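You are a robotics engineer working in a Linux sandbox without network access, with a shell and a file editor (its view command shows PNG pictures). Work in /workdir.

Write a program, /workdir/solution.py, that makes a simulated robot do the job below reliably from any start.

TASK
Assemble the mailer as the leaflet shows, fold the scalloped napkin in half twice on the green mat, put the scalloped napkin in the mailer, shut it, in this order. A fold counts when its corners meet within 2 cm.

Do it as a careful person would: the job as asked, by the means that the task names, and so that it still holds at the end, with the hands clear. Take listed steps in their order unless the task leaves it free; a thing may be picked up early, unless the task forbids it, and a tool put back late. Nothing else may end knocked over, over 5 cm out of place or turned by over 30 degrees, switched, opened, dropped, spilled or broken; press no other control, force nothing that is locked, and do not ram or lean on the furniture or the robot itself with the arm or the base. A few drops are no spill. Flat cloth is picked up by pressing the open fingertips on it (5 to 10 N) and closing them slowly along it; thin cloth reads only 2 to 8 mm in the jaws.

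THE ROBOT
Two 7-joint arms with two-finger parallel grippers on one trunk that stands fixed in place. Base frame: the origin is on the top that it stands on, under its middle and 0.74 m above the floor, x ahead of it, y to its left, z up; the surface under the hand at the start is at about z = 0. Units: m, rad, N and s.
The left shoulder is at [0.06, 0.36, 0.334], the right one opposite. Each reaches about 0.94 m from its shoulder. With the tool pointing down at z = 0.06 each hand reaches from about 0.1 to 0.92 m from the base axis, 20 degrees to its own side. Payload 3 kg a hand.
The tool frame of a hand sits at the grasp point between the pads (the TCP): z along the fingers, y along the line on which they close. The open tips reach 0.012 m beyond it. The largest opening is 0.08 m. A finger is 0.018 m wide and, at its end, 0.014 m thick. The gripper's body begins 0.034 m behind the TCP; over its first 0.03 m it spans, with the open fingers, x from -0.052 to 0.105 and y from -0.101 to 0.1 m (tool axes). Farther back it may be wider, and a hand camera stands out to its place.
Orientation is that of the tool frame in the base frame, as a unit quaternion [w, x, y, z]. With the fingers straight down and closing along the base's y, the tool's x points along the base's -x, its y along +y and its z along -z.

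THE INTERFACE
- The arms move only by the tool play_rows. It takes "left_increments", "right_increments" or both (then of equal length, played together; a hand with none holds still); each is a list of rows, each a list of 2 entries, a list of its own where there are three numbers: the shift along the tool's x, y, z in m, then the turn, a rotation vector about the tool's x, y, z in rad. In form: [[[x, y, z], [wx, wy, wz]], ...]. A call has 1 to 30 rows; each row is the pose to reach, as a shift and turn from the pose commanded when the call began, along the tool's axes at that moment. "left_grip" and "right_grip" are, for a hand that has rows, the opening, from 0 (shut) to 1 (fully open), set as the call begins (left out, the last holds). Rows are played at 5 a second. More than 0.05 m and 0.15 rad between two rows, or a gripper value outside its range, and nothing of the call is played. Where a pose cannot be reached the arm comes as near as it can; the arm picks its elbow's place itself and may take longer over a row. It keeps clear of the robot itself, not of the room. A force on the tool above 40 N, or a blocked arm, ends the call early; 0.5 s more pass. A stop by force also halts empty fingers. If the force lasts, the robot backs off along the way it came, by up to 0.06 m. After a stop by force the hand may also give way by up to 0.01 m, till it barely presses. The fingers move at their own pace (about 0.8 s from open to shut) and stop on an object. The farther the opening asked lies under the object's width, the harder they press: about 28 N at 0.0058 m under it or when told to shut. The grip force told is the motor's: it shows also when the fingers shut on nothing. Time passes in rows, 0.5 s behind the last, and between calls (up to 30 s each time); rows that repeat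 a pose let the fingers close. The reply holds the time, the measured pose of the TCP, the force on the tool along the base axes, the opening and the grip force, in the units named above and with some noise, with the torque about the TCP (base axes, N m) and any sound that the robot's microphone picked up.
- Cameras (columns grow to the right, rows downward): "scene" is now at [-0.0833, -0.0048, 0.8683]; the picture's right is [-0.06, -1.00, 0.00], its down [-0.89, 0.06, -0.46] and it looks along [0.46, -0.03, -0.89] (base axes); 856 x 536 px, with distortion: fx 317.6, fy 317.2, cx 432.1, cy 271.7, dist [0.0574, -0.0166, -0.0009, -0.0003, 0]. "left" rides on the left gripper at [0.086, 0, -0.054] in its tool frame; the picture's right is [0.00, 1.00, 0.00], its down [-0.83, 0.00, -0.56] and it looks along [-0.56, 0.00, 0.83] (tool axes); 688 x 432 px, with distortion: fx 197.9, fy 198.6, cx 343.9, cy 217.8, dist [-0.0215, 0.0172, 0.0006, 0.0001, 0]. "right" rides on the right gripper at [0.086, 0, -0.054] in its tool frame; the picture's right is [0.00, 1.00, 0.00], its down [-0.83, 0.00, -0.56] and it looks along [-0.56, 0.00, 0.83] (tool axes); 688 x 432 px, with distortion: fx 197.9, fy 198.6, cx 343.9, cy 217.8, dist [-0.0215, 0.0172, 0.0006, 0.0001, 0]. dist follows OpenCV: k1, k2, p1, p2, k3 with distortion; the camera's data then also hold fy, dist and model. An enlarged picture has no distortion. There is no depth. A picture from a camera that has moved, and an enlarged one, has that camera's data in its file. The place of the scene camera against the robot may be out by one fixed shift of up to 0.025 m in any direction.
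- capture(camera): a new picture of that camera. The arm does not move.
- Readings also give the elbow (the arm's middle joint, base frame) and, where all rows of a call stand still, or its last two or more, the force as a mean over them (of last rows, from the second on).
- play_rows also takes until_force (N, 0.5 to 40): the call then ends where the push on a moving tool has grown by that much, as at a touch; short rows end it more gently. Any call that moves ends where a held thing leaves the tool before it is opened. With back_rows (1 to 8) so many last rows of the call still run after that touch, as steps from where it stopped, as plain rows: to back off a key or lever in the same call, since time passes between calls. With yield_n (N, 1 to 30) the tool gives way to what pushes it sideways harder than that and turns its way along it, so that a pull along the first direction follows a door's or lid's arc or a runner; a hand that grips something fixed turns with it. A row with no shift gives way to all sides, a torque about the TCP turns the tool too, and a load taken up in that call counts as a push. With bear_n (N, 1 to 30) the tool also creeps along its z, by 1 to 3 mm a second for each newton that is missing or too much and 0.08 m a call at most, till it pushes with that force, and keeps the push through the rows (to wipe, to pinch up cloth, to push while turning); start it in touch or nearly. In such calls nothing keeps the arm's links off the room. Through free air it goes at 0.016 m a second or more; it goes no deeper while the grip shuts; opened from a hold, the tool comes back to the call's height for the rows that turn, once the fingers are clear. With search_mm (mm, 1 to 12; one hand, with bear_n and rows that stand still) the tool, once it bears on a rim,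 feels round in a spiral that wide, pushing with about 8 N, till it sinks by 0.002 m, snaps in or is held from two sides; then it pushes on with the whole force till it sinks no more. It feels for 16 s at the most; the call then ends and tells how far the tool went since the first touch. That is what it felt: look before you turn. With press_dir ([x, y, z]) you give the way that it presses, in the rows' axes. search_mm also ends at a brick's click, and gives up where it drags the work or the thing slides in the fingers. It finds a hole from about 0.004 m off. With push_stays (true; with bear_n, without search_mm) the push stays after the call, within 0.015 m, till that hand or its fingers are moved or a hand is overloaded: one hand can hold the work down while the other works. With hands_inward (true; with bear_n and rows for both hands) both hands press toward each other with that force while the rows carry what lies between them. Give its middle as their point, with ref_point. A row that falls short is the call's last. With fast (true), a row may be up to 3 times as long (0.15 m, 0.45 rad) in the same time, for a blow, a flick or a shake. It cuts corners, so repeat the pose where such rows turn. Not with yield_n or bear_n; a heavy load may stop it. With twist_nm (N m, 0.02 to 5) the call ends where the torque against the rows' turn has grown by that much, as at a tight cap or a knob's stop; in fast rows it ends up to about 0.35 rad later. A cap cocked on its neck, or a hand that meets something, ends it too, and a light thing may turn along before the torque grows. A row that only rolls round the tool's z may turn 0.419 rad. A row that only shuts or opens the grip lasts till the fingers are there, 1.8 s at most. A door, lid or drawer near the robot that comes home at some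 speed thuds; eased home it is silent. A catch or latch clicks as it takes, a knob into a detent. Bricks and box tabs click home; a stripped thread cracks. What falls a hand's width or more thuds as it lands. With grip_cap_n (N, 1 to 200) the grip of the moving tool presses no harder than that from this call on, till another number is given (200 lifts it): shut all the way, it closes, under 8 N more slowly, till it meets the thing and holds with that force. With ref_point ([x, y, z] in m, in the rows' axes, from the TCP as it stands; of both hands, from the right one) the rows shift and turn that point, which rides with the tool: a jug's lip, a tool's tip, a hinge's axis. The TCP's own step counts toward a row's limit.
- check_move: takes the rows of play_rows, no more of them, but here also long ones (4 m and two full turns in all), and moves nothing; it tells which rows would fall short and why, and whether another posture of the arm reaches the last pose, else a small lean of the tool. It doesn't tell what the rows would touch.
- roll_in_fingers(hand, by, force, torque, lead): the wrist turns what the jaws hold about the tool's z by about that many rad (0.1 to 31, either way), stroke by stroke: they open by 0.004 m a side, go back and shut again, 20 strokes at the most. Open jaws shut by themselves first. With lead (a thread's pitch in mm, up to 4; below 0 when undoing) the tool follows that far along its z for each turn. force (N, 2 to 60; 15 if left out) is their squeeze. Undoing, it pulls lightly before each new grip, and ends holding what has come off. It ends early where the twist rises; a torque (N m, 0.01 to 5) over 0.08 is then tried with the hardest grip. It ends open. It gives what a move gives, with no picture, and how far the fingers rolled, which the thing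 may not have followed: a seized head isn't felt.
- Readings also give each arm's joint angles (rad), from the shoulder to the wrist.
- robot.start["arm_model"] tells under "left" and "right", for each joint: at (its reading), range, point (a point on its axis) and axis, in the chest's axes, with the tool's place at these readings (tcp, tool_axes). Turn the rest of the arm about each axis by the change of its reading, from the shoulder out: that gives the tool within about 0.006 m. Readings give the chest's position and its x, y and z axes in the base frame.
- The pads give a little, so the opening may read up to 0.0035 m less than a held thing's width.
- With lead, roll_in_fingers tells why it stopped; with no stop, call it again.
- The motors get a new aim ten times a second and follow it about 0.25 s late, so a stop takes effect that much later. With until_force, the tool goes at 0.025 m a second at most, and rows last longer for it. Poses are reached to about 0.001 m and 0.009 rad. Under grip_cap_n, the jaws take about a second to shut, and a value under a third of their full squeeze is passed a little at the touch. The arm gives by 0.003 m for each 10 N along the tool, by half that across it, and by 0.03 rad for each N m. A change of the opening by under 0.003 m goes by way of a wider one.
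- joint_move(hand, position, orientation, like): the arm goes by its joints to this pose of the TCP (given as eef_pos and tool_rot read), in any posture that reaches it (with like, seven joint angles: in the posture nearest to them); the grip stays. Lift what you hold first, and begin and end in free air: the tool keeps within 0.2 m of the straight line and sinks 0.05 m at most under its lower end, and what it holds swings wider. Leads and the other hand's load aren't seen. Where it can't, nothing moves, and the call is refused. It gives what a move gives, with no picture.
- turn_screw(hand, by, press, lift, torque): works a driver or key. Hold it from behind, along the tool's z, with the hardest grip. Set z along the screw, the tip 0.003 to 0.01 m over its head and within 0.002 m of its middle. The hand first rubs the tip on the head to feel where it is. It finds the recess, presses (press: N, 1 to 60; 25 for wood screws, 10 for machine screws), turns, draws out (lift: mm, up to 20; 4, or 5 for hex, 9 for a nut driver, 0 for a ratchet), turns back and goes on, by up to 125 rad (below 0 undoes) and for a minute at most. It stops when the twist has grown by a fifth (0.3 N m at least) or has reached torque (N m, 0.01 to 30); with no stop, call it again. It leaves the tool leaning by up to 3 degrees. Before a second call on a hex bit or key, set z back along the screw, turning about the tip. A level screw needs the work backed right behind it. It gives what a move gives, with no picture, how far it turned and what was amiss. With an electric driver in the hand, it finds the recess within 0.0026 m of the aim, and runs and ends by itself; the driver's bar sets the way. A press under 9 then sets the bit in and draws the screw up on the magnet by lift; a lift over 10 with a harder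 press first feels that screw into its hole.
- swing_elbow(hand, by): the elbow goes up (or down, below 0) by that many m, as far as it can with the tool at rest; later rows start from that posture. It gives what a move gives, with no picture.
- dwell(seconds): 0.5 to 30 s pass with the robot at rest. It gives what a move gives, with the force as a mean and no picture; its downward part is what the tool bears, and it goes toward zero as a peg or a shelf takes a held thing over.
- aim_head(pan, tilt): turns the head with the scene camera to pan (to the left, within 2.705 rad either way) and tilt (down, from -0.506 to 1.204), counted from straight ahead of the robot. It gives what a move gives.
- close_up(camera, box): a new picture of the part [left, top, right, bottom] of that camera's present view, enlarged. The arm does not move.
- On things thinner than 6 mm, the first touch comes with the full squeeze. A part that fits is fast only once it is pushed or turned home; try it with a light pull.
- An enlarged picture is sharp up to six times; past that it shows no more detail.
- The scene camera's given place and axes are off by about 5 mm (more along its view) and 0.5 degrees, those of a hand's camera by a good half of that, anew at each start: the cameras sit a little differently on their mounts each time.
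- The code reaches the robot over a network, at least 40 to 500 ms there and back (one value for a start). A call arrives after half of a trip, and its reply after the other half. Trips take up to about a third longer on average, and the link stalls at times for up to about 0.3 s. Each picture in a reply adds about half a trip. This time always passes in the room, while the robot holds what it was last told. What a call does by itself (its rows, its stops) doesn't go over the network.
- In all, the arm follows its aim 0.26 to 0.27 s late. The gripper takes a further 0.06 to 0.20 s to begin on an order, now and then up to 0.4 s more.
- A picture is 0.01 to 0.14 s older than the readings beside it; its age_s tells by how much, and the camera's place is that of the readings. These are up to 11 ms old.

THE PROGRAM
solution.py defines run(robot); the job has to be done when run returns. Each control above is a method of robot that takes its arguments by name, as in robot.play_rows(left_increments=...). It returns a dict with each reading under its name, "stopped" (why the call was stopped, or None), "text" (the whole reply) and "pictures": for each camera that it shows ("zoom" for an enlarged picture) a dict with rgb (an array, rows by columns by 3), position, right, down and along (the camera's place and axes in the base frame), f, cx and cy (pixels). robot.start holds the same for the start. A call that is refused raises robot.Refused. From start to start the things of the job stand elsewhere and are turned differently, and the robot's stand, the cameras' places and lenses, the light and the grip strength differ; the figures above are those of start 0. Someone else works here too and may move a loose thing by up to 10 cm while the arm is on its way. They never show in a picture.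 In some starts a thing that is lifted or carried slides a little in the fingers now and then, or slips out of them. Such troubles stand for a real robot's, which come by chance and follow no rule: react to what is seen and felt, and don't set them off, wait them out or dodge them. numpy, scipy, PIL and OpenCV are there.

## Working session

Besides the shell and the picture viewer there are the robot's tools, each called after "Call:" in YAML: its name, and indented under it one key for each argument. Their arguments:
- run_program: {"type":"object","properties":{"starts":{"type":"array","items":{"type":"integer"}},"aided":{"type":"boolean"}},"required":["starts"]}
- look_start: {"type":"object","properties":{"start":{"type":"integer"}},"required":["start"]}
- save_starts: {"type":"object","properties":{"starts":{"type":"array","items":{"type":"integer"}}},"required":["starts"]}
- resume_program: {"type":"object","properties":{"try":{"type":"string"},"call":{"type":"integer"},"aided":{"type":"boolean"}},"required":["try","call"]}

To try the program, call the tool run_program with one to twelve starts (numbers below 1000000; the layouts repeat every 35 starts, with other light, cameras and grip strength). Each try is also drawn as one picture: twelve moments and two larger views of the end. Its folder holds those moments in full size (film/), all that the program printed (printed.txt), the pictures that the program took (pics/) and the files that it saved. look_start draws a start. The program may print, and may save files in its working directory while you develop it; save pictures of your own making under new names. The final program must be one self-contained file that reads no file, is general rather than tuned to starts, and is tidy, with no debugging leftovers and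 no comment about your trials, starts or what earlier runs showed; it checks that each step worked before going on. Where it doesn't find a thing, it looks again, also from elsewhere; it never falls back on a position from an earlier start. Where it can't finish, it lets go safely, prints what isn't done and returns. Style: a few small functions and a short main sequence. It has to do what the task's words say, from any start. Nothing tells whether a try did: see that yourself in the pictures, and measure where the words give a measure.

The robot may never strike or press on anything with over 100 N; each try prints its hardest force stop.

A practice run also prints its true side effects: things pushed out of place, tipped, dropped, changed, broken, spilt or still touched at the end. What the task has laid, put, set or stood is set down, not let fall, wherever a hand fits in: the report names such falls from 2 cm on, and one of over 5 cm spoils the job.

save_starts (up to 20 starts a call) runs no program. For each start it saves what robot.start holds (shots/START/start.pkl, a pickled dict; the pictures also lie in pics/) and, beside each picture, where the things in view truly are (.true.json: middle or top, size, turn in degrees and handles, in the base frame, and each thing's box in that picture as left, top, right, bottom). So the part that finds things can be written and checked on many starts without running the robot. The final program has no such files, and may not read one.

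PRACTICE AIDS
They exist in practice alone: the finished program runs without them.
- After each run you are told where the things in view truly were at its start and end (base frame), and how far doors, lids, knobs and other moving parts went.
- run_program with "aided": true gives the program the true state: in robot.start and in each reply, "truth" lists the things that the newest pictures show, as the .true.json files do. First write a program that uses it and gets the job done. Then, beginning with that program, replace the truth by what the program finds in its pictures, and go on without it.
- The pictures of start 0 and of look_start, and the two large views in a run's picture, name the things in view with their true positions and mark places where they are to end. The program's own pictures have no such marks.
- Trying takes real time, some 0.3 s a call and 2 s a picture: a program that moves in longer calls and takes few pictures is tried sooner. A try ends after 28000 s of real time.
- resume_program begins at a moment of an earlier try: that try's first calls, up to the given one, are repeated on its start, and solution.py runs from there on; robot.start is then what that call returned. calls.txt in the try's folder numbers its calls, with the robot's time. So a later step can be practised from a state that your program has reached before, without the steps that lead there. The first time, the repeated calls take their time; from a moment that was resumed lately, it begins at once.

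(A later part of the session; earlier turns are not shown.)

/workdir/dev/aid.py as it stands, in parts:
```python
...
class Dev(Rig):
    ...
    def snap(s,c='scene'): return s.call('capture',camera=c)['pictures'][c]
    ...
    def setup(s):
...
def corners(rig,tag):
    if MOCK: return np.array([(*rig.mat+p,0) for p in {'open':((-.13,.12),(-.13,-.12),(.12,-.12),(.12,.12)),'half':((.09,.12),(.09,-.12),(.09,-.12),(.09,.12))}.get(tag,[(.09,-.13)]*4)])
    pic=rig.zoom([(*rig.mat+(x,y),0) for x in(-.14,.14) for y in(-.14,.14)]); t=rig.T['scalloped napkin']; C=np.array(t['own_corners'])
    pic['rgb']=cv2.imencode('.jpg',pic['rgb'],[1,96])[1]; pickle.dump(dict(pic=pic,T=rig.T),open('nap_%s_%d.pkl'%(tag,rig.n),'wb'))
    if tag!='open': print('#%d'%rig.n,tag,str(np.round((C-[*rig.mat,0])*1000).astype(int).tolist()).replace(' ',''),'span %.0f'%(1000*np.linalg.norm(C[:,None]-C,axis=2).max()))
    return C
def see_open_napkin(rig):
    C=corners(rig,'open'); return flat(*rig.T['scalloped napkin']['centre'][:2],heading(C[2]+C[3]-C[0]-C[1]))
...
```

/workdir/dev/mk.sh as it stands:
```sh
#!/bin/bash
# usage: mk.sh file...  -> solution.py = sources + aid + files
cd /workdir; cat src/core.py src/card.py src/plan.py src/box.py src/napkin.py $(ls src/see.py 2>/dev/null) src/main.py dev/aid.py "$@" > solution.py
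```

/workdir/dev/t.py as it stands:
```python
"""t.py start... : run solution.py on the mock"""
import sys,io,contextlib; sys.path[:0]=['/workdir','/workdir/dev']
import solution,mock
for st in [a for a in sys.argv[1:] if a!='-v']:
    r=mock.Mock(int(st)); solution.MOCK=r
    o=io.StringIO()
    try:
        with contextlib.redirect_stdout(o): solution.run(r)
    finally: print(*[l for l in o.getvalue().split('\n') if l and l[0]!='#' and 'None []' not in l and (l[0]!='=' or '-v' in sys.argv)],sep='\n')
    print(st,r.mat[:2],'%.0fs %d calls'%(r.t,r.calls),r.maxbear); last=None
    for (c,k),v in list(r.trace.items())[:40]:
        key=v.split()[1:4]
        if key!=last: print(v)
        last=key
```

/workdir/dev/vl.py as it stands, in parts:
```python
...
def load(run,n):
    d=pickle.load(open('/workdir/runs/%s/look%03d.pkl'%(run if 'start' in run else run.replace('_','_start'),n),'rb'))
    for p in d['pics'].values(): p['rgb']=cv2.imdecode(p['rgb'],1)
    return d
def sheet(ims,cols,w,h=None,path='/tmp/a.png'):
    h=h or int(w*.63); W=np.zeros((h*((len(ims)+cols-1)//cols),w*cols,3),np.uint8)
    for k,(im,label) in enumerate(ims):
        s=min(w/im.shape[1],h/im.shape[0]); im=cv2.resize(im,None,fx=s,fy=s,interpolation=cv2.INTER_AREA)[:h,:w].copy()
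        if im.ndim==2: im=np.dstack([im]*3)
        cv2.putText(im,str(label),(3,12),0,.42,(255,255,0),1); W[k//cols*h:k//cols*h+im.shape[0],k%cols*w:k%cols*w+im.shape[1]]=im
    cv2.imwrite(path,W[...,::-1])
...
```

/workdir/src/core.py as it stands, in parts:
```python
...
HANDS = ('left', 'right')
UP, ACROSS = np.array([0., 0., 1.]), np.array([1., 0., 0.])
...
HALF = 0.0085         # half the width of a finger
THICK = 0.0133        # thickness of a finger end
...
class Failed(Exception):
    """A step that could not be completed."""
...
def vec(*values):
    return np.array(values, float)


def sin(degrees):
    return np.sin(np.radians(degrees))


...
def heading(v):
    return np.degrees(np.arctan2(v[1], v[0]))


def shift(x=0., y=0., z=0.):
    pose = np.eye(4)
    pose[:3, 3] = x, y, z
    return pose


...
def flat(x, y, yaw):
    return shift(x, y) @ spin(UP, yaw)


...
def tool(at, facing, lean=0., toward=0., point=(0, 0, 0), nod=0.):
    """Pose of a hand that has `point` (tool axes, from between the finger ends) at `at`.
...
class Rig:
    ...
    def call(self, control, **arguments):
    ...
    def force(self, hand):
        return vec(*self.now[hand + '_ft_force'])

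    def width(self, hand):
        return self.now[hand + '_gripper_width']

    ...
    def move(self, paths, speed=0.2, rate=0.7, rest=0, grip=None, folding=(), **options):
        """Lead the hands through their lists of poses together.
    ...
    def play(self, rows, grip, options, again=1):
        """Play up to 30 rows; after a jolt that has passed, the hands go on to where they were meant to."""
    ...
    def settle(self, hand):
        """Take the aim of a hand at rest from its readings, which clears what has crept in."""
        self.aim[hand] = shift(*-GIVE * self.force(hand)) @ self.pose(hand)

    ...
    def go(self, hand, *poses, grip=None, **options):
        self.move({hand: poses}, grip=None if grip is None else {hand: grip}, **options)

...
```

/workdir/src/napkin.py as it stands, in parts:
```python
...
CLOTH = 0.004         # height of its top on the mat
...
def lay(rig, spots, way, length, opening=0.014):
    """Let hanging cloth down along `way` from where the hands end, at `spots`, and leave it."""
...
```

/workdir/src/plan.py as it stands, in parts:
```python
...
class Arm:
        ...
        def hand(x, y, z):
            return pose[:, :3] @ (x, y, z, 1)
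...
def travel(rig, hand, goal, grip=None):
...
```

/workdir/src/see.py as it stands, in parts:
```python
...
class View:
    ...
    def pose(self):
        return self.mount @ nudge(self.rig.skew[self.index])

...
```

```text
r6 z-3.8/0.0 F7 STOP  2 (ri w1.8 | l3 z-1.4/0.0 F5 S>F8 w1.8 w1.8 | 
#41 half [[89,126,4],[96,-118,4],[93,-122,5],[90,122,5]] span 248
r5 z-2.8/-0.3 F5 B>F6 w7.3 w7.3 | 
#60 quarter [[136,42,6],[106,-108,4],[128,-77,4],[100,-80,4]] span 153
stops #20 pinch:9

start 10: the program ran to its end; ended at 64 s after 38 calls; force stops 6, the hardest at 46 N; side effects: post napkin is still touched; picture: runs/064_start10/film.png
truly, at the start (base frame, m): mailer middle [0.39, -0.248, 0.002], turned 137.0 degrees; scalloped napkin middle [0.366, 0.179, 0.003], its own corners [[0.237, 0.301, 0.004], [0.243, 0.056, 0.004], [0.49, 0.061, 0.004], [0.484, 0.305, 0.004]], 100% lying open; green mat top [0.37, 0.18, 0.003], turned -90.0 degrees; mailer inside top [0.388, -0.251, 0.003], turned 137.0 degrees; mailer leaflet middle [0.634, 0.227, 0.133], turned -87.0 degrees; mailer left outer wall middle [0.479, -0.332, 0.002], turned to 0.0 degrees (shut 90.0, open 0.0); mailer left wall top middle [0.499, -0.351, 0.002], turned to 0.0 degrees (shut 90.0, open 0.0); mailer left inner wall middle [0.519, -0.37, 0.002], turned to 0.0 degrees (shut 90.0, open 0.0); mailer left front ear middle [0.563, -0.261, 0.002], turned to -0.0 degrees (shut 90.0, open 0.0); mailer front wall middle [0.466, -0.168, 0.002], turned to 0.0 degrees (shut 90.0, open 0.0); mailer left back ear middle [0.412, -0.42, 0.002], turned to 0.0 degrees (shut 90.0, open 0.0); mailer back wall middle [0.314, -0.329, 0.002], turned to -0.0 degrees (shut 90.0, open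 0.0); mailer right outer wall middle [0.301, -0.164, 0.002], turned to 0.0 degrees (shut 90.0, open 0.0); seal block middle [0.465, 0.475, 0.025], turned -90.0 degrees; round seal middle [0.437, 0.475, 0.05], turned -90.0 degrees; mailer right front ear middle [0.368, -0.077, 0.002], turned to -0.0 degrees (shut 90.0, open 0.0)
truly, at the end (base frame, m): mailer middle [0.39, -0.248, 0.002], turned 137.0 degrees; scalloped napkin middle [0.366, 0.176, 0.005], its own corners [[0.237, 0.294, 0.004], [0.256, 0.05, 0.004], [0.477, 0.054, 0.004], [0.483, 0.299, 0.004]], 97% lying open; green mat top [0.37, 0.18, 0.003], turned -90.0 degrees; mailer inside top [0.388, -0.251, 0.003], turned 137.0 degrees; mailer right front ear middle [0.368, -0.077, 0.002], turned to -0.0 degrees (shut 90.0, open 0.0); round seal middle [0.437, 0.475, 0.05], turned -90.0 degrees; seal block middle [0.465, 0.475, 0.025], turned -90.0 degrees; teal hemmed napkin middle [0.294, 0.486, 0.002], its own corners [[0.229, 0.543, 0.001], [0.228, 0.538, 0.002], [0.233, 0.539, 0.003], [0.234, 0.541, 0.003]], 27% lying open; mailer right inner wall middle [0.262, -0.127, 0.002], turned to 0.0 degrees (shut 90.0, open 0.0); mailer right wall top middle [0.282, -0.145, 0.002], turned to 0.0 degrees (shut 90.0, open 0.0); mailer leaflet middle [0.634, 0.227, 0.133], turned -87.0 degrees; mailer right outer wall middle [0.301, -0.164, 0.002], turned to 0.0 degrees (shut 90.0, open 0.0); mailer front wall middle [0.466, -0.168, 0.002], turned to 0.0 degrees (shut 90.0, open 0.0); mailer right back ear middle [0.218, -0.236, 0.002], turned to 0.0 degrees (shut 90.0, open 0.0); purple hemmed napkin middle [0.454, 0.631, 0.002], its own corners [[0.391, 0.691, 0.001], [0.39, 0.685, 0.002], [0.395, 0.686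, 0.003], [0.395, 0.688, 0.003]], 27% lying open; green hemmed napkin middle [0.289, 0.646, 0.002], its own corners [[0.231, 0.71, 0.001], [0.229, 0.704, 0.002], [0.234, 0.705, 0.003], [0.235, 0.707, 0.003]], 27% lying open
truly, parts that move: mailer left outer wall turns from 90 (shut) to 0 (open) degrees: 0 at the start, 0 to 0 on the way, 0 at the end; mailer left wall top turns from 90 (shut) to 0 (open) degrees: 0 at the start, 0 to 0 on the way, 0 at the end; mailer left inner wall turns from 90 (shut) to 0 (open) degrees: 0 at the start, 0 to 0 on the way, 0 at the end; mailer left front ear turns from 90 (shut) to 0 (open) degrees: -0 at the start, -0 to -0 on the way, -0 at the end; mailer front wall turns from 90 (shut) to 0 (open) degrees: 0 at the start, 0 to 0 on the way, 0 at the end; mailer left back ear turns from 90 (shut) to 0 (open) degrees: 0 at the start, 0 to 0 on the way, 0 at the end; mailer back wall turns from 90 (shut) to 0 (open) degrees: -0 at the start, -0 to -0 on the way, -0 at the end; mailer right outer wall turns from 90 (shut) to 0 (open) degrees: 0 at the start, 0 to 0 on the way, 0 at the end
variant ('K', 28, 'B', 28, 9, 40)
r5 z-1.9/-0.1 F8 K>F7 w1.5 w1.5 | STOP  2 (le w0.0 | STOP  2 (le w0.0 | STOP  2 (le w0.1 | 
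FAILED pinch
stops #21 touch:3 #22 touch:3 #28 touch:3 #29 touch:3 #36 touch:3 #37 touch:3

start 22: the program ran to its end; ended at 109 s after 54 calls; force stops 1, the hardest at 40 N; side effects: none; picture: runs/064_start22/film.png
truly, at the start (base frame, m): mailer middle [0.241, -0.179, 0.002], turned -144.0 degrees; scalloped napkin middle [0.366, 0.279, 0.003], its own corners [[0.237, 0.401, 0.004], [0.243, 0.156, 0.004], [0.49, 0.161, 0.004], [0.484, 0.405, 0.004]], 100% lying open; green mat top [0.37, 0.28, 0.003], turned -90.0 degrees; mailer inside top [0.244, -0.182, 0.003], turned -144.0 degrees; mailer leaflet middle [0.637, 0.284, 0.133], turned -89.0 degrees; mailer left back ear middle [0.414, -0.188, 0.002], turned to 0.0 degrees (shut 90.0, open 0.0); mailer left lid wing middle [0.458, -0.299, 0.002], turned to 0.0 degrees (shut 90.0, open 0.0); mailer left inner wall middle [0.384, -0.075, 0.002], turned to 0.0 degrees (shut 90.0, open 0.0); round seal middle [0.437, 0.575, 0.05], turned -90.0 degrees; mailer left wall top middle [0.362, -0.091, 0.002], turned to 0.0 degrees (shut 90.0, open 0.0); seal block middle [0.465, 0.575, 0.025], turned -90.0 degrees; mailer left outer wall middle [0.34, -0.107, 0.002], turned to 0.0 degrees (shut 90.0, open 0.0); mailer lid middle [0.371, -0.356, 0.002], turned to 0.0 degrees (shut 90.0, open 0.0); mailer back wall middle [0.306, -0.268, 0.002], turned to -0.0 degrees (shut 90.0, open 0.0); mailer tuck flap middle [0.433, -0.441, 0.002], turned to 0.0 degrees (shut 90.0, open 0.0); mailer left front ear middle [0.285, -0.012, 0.002], turned to -0.0 degrees (shut 90.0, open 0.0)
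truly, at the end (base frame, m): mailer middle [0.241, -0.179, 0.002], turned -144.0 degrees; scalloped napkin middle [0.412, 0.216, 0.01], its own corners [[0.463, 0.27, 0.004], [0.47, 0.169, 0.004], [0.459, 0.162, 0.005], [0.45, 0.199, 0.003]], 26% lying open; green mat top [0.37, 0.28, 0.003], turned -90.0 degrees; mailer inside top [0.244, -0.182, 0.003], turned -144.0 degrees; mailer left inner wall middle [0.384, -0.075, 0.002], turned to 0.0 degrees (shut 90.0, open 0.0); mailer left wall top middle [0.362, -0.091, 0.002], turned to 0.0 degrees (shut 90.0, open 0.0); mailer left front ear middle [0.285, -0.012, 0.002], turned to -0.0 degrees (shut 90.0, open 0.0); round seal middle [0.437, 0.575, 0.05], turned -90.0 degrees; mailer left outer wall middle [0.34, -0.107, 0.002], turned to 0.0 degrees (shut 90.0, open 0.0); seal block middle [0.465, 0.575, 0.025], turned -90.0 degrees; teal hemmed napkin middle [0.294, 0.586, 0.002], its own corners [[0.229, 0.643, 0.001], [0.228, 0.638, 0.002], [0.233, 0.639, 0.003], [0.234, 0.641, 0.003]], 27% lying open; mailer left back ear middle [0.414, -0.188, 0.002], turned to 0.0 degrees (shut 90.0, open 0.0); purple hemmed napkin middle [0.454, 0.731, 0.002], its own corners [[0.391, 0.791, 0.001], [0.39, 0.785, 0.002], [0.395, 0.786, 0.003], [0.395, 0.788, 0.003]], 27% lying open; green hemmed napkin middle [0.289, 0.746, 0.002], its own corners [[0.231, 0.81, 0.001], [0.229, 0.804, 0.002], [0.234, 0.805, 0.003], [0.235, 0.807, 0.003]], 27% lying open; mailer front wall middle [0.176, -0.09, 0.002], turned to 0.0 degrees (shut 90.0, open 0.0); mailer leaflet middle [0.637, 0.284, 0.133], turned -89.0 degrees
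truly, parts that move: mailer left back ear turns from 90 (shut) to 0 (open) degrees: 0 at the start, 0 to 0 on the way, 0 at the end; mailer left lid wing turns from 90 (shut) to 0 (open) degrees: 0 at the start, 0 to 0 on the way, 0 at the end; mailer left inner wall turns from 90 (shut) to 0 (open) degrees: 0 at the start, 0 to 0 on the way, 0 at the end; mailer left wall top turns from 90 (shut) to 0 (open) degrees: 0 at the start, 0 to 0 on the way, 0 at the end; mailer left outer wall turns from 90 (shut) to 0 (open) degrees: 0 at the start, 0 to 0 on the way, 0 at the end; mailer lid turns from 90 (shut) to 0 (open) degrees: 0 at the start, 0 to 0 on the way, 0 at the end; mailer back wall turns from 90 (shut) to 0 (open) degrees: -0 at the start, -0 to -0 on the way, -0 at the end; mailer tuck flap turns from 90 (shut) to 0 (open) degrees: 0 at the start, 0 to 0 on the way, 0 at the end
variant ('B', 28, 'S', 28, 6, 50)
r3 z-1.0/0.2 F4 B>F6 w2.0 w2.0 | l3 z-1.4/-0.1 F6 B>F5 w1.9 w1.9 | 
#32 half [[91,123,4],[98,-121,4],[94,-129,5],[95,115,4]] span 252
r4 z-2.5/-0.5 F5 S>F5 w1.7 w1.7 | 
#54 quarter [[93,-10,4],[100,-111,4],[89,-118,5],[80,-81,3]] span 108
stops #19 touch:3
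```

```bash
cd /workdir
cat > dev/n12.py <<'E'
def touch(rig,hand,spot,newtons):
    rig.go(hand,shift(z=.003)@spot,speed=.05,rest=2); rig.settle(hand); free=rig.force(hand)[2]; z=.0005
    for n in range(7):
        rig.go(hand,shift(z=z)@spot,speed=.01,rest=2); push=rig.force(hand)[2]-free
        if push>.8*newtons: break
        z-=np.clip((newtons-push)*.0003,.0005,.0012)
    tq=vec(*rig.now[hand+'_torque'])@rig.pose(hand)[:3,0]
    print('%s z%.1f/%.1f F%.0f T%.2f'%(hand[0],1000*z,1000*(rig.pose(hand)[2,3]-spot[2,3]),push,tq),end=' ')
def pinch(rig,hand,spot,opening,newtons=4,slide=0.,steps=0):
    for attempt in range(4):
        rig.go(hand,shift(z=.008)@spot,grip=opening,speed=.05,grip_cap_n=200); end=shift(*slide*opening/2*spot[:3,1])@spot
        try:
            touch(rig,hand,spot,newtons); low=rig.aim[hand]
            if steps:
                for t in np.linspace(0,1,int(opening/steps)+1)[1:]: rig.play({hand:[shift(*t*(end-spot)[:3,3])@low]*2},{hand:max(.001,(1-t)*opening)},{},0)
            else: rig.play({hand:[low]*8},{hand:0},{'grip_cap_n':14},0)
        except Failed as e:
            print('STOP',end=' ')
            try: rig.play({hand:[shift(z=-.0004)@rig.aim[hand]]*4},{hand:0},{},0)
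            except Failed: print('STOP2',end=' ')
        rig.go(hand,shift(z=.003)@end,shift(z=.008)@end,speed=.03,rest=2,grip=0,grip_cap_n=200)
        print('w%.1f'%(1000*rig.width(hand)),end=' | ')
        if .0005<rig.width(hand)<.012: return
    raise Failed('pinch')
def hang(r,spots,way,L):
    r.move({h:[shift(*(a*way+z*UP))@p for a,z in[(0,.03),(.3*L,.8*L),(L+.01,L+.03)]] for h,p in spots.items()},speed=.1,rest=4)
def away(r,h):
    travel(r,h,tool((.42,r.mat[1]-.25,.16),190) if h=='right' else tool((.36,r.mat[1]+.33,.25),150))
def flip(r,h,A,B,d,tilt,mode,inset,rel):
    span=np.linalg.norm((B-A)[:2]); F=flat(*A[:2],heading(B-A))@shift(y=-inset); w=d+.005
    spot=F@tool((d,0,.0045),270,tilt,180,(0,-w/2,0)); x0=d if mode=='I' else d-w/2; turn=0
    if mode=='C': w=2*d+.022; x0=d*.707; F=F@shift(y=inset-x0); spot=F@tool((x0,0,.003),315); turn=45
    travel(r,h,shift(z=.02)@spot,w); pinch(r,h,spot,w,6,-1.*(mode=='I'),.0045)
    short=d+.002 if mode!='C' else x0
    P=lambda along,z,lean=0,t=0:F@tool((along,0,z+THICK*sin(lean)),270+turn*(1-2*t),lean,0)
    r.go(h,*[P(x0+t*(span-short-x0),CLOTH*(1+t)+z,lean*(mode!='C'),t) for t,z,lean in((0,.009,0),(.06,.027,0),(.25,.056,4),(.5,.066,12),(.75,.05,20),(.92,.02,20),(1,0,20))],speed=.08,rest=1)
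    print(); corners(r,'held'); e=span-short
    if rel==0:
        r.go(h,P(e+.01,.011,0,1),grip=.03,rest=3)
    else:
        r.go(h,P(e+.01,.013),grip=.04,rest=2); r.go(h,*[P(e+by,z) for by,z in((d+.024,.013),*[(d+.028,.0055)]*3,(d+.028,.013))],speed=.04)
    r.go(h,shift(z=.03)@r.aim[h],speed=.06); away(r,h)
def finish(r):
    r.call('aim_head',pan=0,tilt=-.5)
@guarded
def run(r):
    try: trial(r)
    finally: finish(r)
def trial(r):
    r.setup(); key=min(VAR,key=lambda k:abs(k-heading(r.box[:,0])%360))
    h,mode,d,tilt,inset,rel,w3,depth=V=VAR[key]; print('variant',V); h=HANDS[h=='R']
    nap=see_open_napkin(r); far,left=nap[:3,0],nap[:3,1]; L=.105
    spots={hand:nap@tool((0,.085*side,CLOTH),90*side,nod=15,point=(HALF,0,0)) for hand,side in(('right',-1),('left',1))}
    for k,p in spots.items(): travel(r,k,shift(z=.02)@p,.024)
    for k,p in spots.items(): pinch(r,k,p,.024)
    hang(r,spots,far,L); lay(r,spots,far,L); print()
    away(r,'left'); away(r,'right')
    C=corners(r,'half')
    if np.linalg.norm(C[0]-C[3])>.04: return
    A,B=C[[0,3]].mean(0),C[[1,2]].mean(0); A[1]=C[[0,3],1].max()
    flip(r,h,A,B,d/1000,tilt,mode,inset/1000,rel)
    C=corners(r,'quarter')
    if np.linalg.norm(C[:,None]-C,axis=2).max()>.045: return
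    if depth:
        F=flat(C[:,0].max(),C[:,1].min(),-45); out=F[:3,0]; p=F@tool((-depth/1000,0,.003),180); travel(r,'right',shift(z=.02)@p,w3/1000)
        pinch(r,'right',p,w3/1000,3); L=.15-depth/1000
        r.go('right',*[shift(*(-a*out+z*UP))@p for a,z in((0,.02),(.2*L,.7*L),(L,L+.04))],speed=.1,rest=3); corners(r,'up'); r.snap('left')
        lay(r,{'right':shift(-.03,.04,.004)@p},-out,L,.03)
    else:
        p=flat(*C[[1,2]].mean(0)[:2],0)@tool((-.05,.11,CLOTH),180); travel(r,'right',shift(z=.02)@p,.044); pinch(r,'right',p,.044,6)
        r.go('right',shift(0,-.1,.15)@p,speed=.1,rest=2); lay(r,{'right':shift(z=.003)@p},vec(0,-1,0),.095)
    away(r,'right'); print(); corners(r,'laid')
VAR={133:('R','I',28,1.5,40,0,60,18),114:('L','I',28,1.5,40,1,46,12),70:('L','I',20,2,40,0,60,18),82:('R','I',20,2,30,1,46,12),204:('R','I',14,2.5,40,0,76,26),181:('L','I',14,2.5,30,0,0,0),
     84:('R','Y',28,1.5,40,0,60,18),118:('L','Y',20,2,40,0,46,12),87:('L','I',28,0,40,0,60,18),120:('R','I',20,3,50,0,76,26),137:('L','I',36,1.3,30,1,0,0),216:('L','C',16,0,30,0,60,18)}
E
dev/mk.sh dev/n12.py; python3 dev/t.py 0 22 2>&1 | cut -c1-160 | grep -v "z-" | tail; cat > dev/nv.py <<'E'
"""nv.py RUN tag,tag [starts]: sheet of napkin pictures"""
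import sys; sys.path.insert(0,'/workdir/dev')
from vl import *
ims=[]; tags=sys.argv[2].split(',')
for run in sorted(glob.glob('/workdir/runs/%s_start*'%sys.argv[1]),key=lambda r:int(r.split('start')[-1])):
    st=run.split('start')[-1]
    if sys.argv[3:] and st not in sys.argv[3:]: continue
    for t in tags:
        for f in sorted(glob.glob(run+'/nap_%s_*.pkl'%t)):
            d=pickle.load(open(f,'rb')); p=d['pic']; im=cv2.imdecode(p['rgb'],1); c=np.array(d['T']['scalloped napkin']['centre'])
            L=(c-p['position'])@np.c_[p['right'],p['down'],p['along']]; u=np.r_[p['cx'],p['cy']]+p['f']*L[:2]/L[2]; h=int(p['f']/L[2]*(.15 if t in('half','open') else .105))
            im=cv2.getRectSubPix(im,(2*h,int(1.7*h)),tuple(map(float,u))); ims.append((np.uint8(255*(im/im.max())**1.1),st+' '+t))
sheet(ims,6,250,213)
E
```

```text
stops
0 [0.37 0.08] 152s 83 calls 0
variant ('L', 'C', 16, 0, 30, 0, 60, 18)
     route spare left 0.007 away [0.36  0.61  0.262]
stops
22 [0.37 0.28] 159s 87 calls 0
!62 trial>flip arms -0.005 [0.45 0.18 0.03] q[ 0.1  0.4  0.2  2.6 -0.4  0.2  0. ]
!63 trial>flip arms -0.023 [0.45 0.16 0.02] q[ 0.2  0.4  0.2  2.5 -0.5  0.2  0. ]
!65 trial>flip>away>travel>travel arms -0.019 [0.45 0.16 0.09] q[-0.   0.2  0.4  2.6 -0.2  0.4 -0.1]
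!66 trial>flip>away>travel>travel>swing_to arms -0.018 [0.45 0.16 0.32] q[-0.1 -0.4  0.5  2.4  0.2  1.  -0.5]
```

```bash
cd /workdir; ls; ls dev src; wc -l src/*.py
```

```text
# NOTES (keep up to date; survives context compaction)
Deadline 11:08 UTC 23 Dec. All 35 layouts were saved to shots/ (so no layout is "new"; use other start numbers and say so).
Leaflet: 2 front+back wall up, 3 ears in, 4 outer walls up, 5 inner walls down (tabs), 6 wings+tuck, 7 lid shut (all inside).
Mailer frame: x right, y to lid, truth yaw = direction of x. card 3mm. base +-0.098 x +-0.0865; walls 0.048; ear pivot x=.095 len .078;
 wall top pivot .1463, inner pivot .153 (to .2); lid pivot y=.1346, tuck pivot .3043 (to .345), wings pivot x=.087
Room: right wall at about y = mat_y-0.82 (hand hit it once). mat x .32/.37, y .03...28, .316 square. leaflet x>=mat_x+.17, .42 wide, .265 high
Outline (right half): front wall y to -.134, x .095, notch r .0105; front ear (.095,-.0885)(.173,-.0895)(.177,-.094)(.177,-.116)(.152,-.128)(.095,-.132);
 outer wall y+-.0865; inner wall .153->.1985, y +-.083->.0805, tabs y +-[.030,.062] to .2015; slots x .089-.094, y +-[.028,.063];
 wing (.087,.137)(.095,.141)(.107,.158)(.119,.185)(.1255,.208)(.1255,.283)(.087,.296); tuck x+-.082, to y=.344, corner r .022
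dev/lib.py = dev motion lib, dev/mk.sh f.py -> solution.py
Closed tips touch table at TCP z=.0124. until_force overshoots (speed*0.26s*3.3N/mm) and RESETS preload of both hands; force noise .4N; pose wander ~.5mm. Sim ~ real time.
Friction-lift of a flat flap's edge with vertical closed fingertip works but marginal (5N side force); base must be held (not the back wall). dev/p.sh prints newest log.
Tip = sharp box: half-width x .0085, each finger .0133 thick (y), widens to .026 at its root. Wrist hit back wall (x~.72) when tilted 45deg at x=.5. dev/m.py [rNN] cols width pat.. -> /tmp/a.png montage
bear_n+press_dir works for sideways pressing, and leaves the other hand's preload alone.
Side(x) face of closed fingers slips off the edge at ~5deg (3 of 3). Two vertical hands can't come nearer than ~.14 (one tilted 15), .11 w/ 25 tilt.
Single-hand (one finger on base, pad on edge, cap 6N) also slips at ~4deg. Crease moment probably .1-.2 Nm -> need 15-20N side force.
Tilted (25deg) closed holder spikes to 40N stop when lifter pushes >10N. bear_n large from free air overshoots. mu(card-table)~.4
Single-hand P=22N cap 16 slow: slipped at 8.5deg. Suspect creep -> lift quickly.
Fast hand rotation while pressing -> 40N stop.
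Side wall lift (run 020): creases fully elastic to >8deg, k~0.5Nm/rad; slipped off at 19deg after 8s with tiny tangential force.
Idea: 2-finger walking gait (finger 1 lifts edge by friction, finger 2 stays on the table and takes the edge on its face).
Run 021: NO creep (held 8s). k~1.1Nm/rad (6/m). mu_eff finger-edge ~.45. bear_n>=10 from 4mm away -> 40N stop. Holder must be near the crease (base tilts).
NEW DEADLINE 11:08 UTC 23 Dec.
Runs 022/023: finger 1 corner lift works (8deg, or 15mm with base tilting), but handover to finger 2 dropped the edge twice.
Run 024: gait WORKS when preload is kept (total stiffness only ~2.3N/mm since the blank gives with the holder) -> use 3mm preload.
Run 025 (dev/gait_ok.py): front wall to 92deg OK with gait. Yield ~0.27Nm (6N at edge) from 17deg. Springs back 92 -> 48 (no time dependence).
dev
log.txt
pics
runs
shots
solution.py
src
start0
dev:
aid.py
aid_old.py
box_ok_051.py
c1.py
e1.py
e2.py
e3.py
e4.py
e5.py
e6.py
e7.py
e8.py
ed.py
explore.py
f1.py
f2.py
f3.py
f4.py
f5.py
f6.py
f7.py
f8.py
g1.py
gait_ok.py
geo.py
lib.py
m.py
mk.sh
mock.py
n1.py
n10.py
n11.py
n12.py
n2.py
n3.py
n4.py
n5.py
n6.py
n7.py
n8.py
n9.py
nv.py
p.sh
place.py
t.py
ve.py
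vl.py

src:
box.py
card.py
core.py
main.py
napkin.py
plan.py
see.py
  350 src/box.py
   66 src/card.py
  203 src/core.py
  146 src/main.py
   83 src/napkin.py
  387 src/plan.py
  302 src/see.py
 1537 total
```

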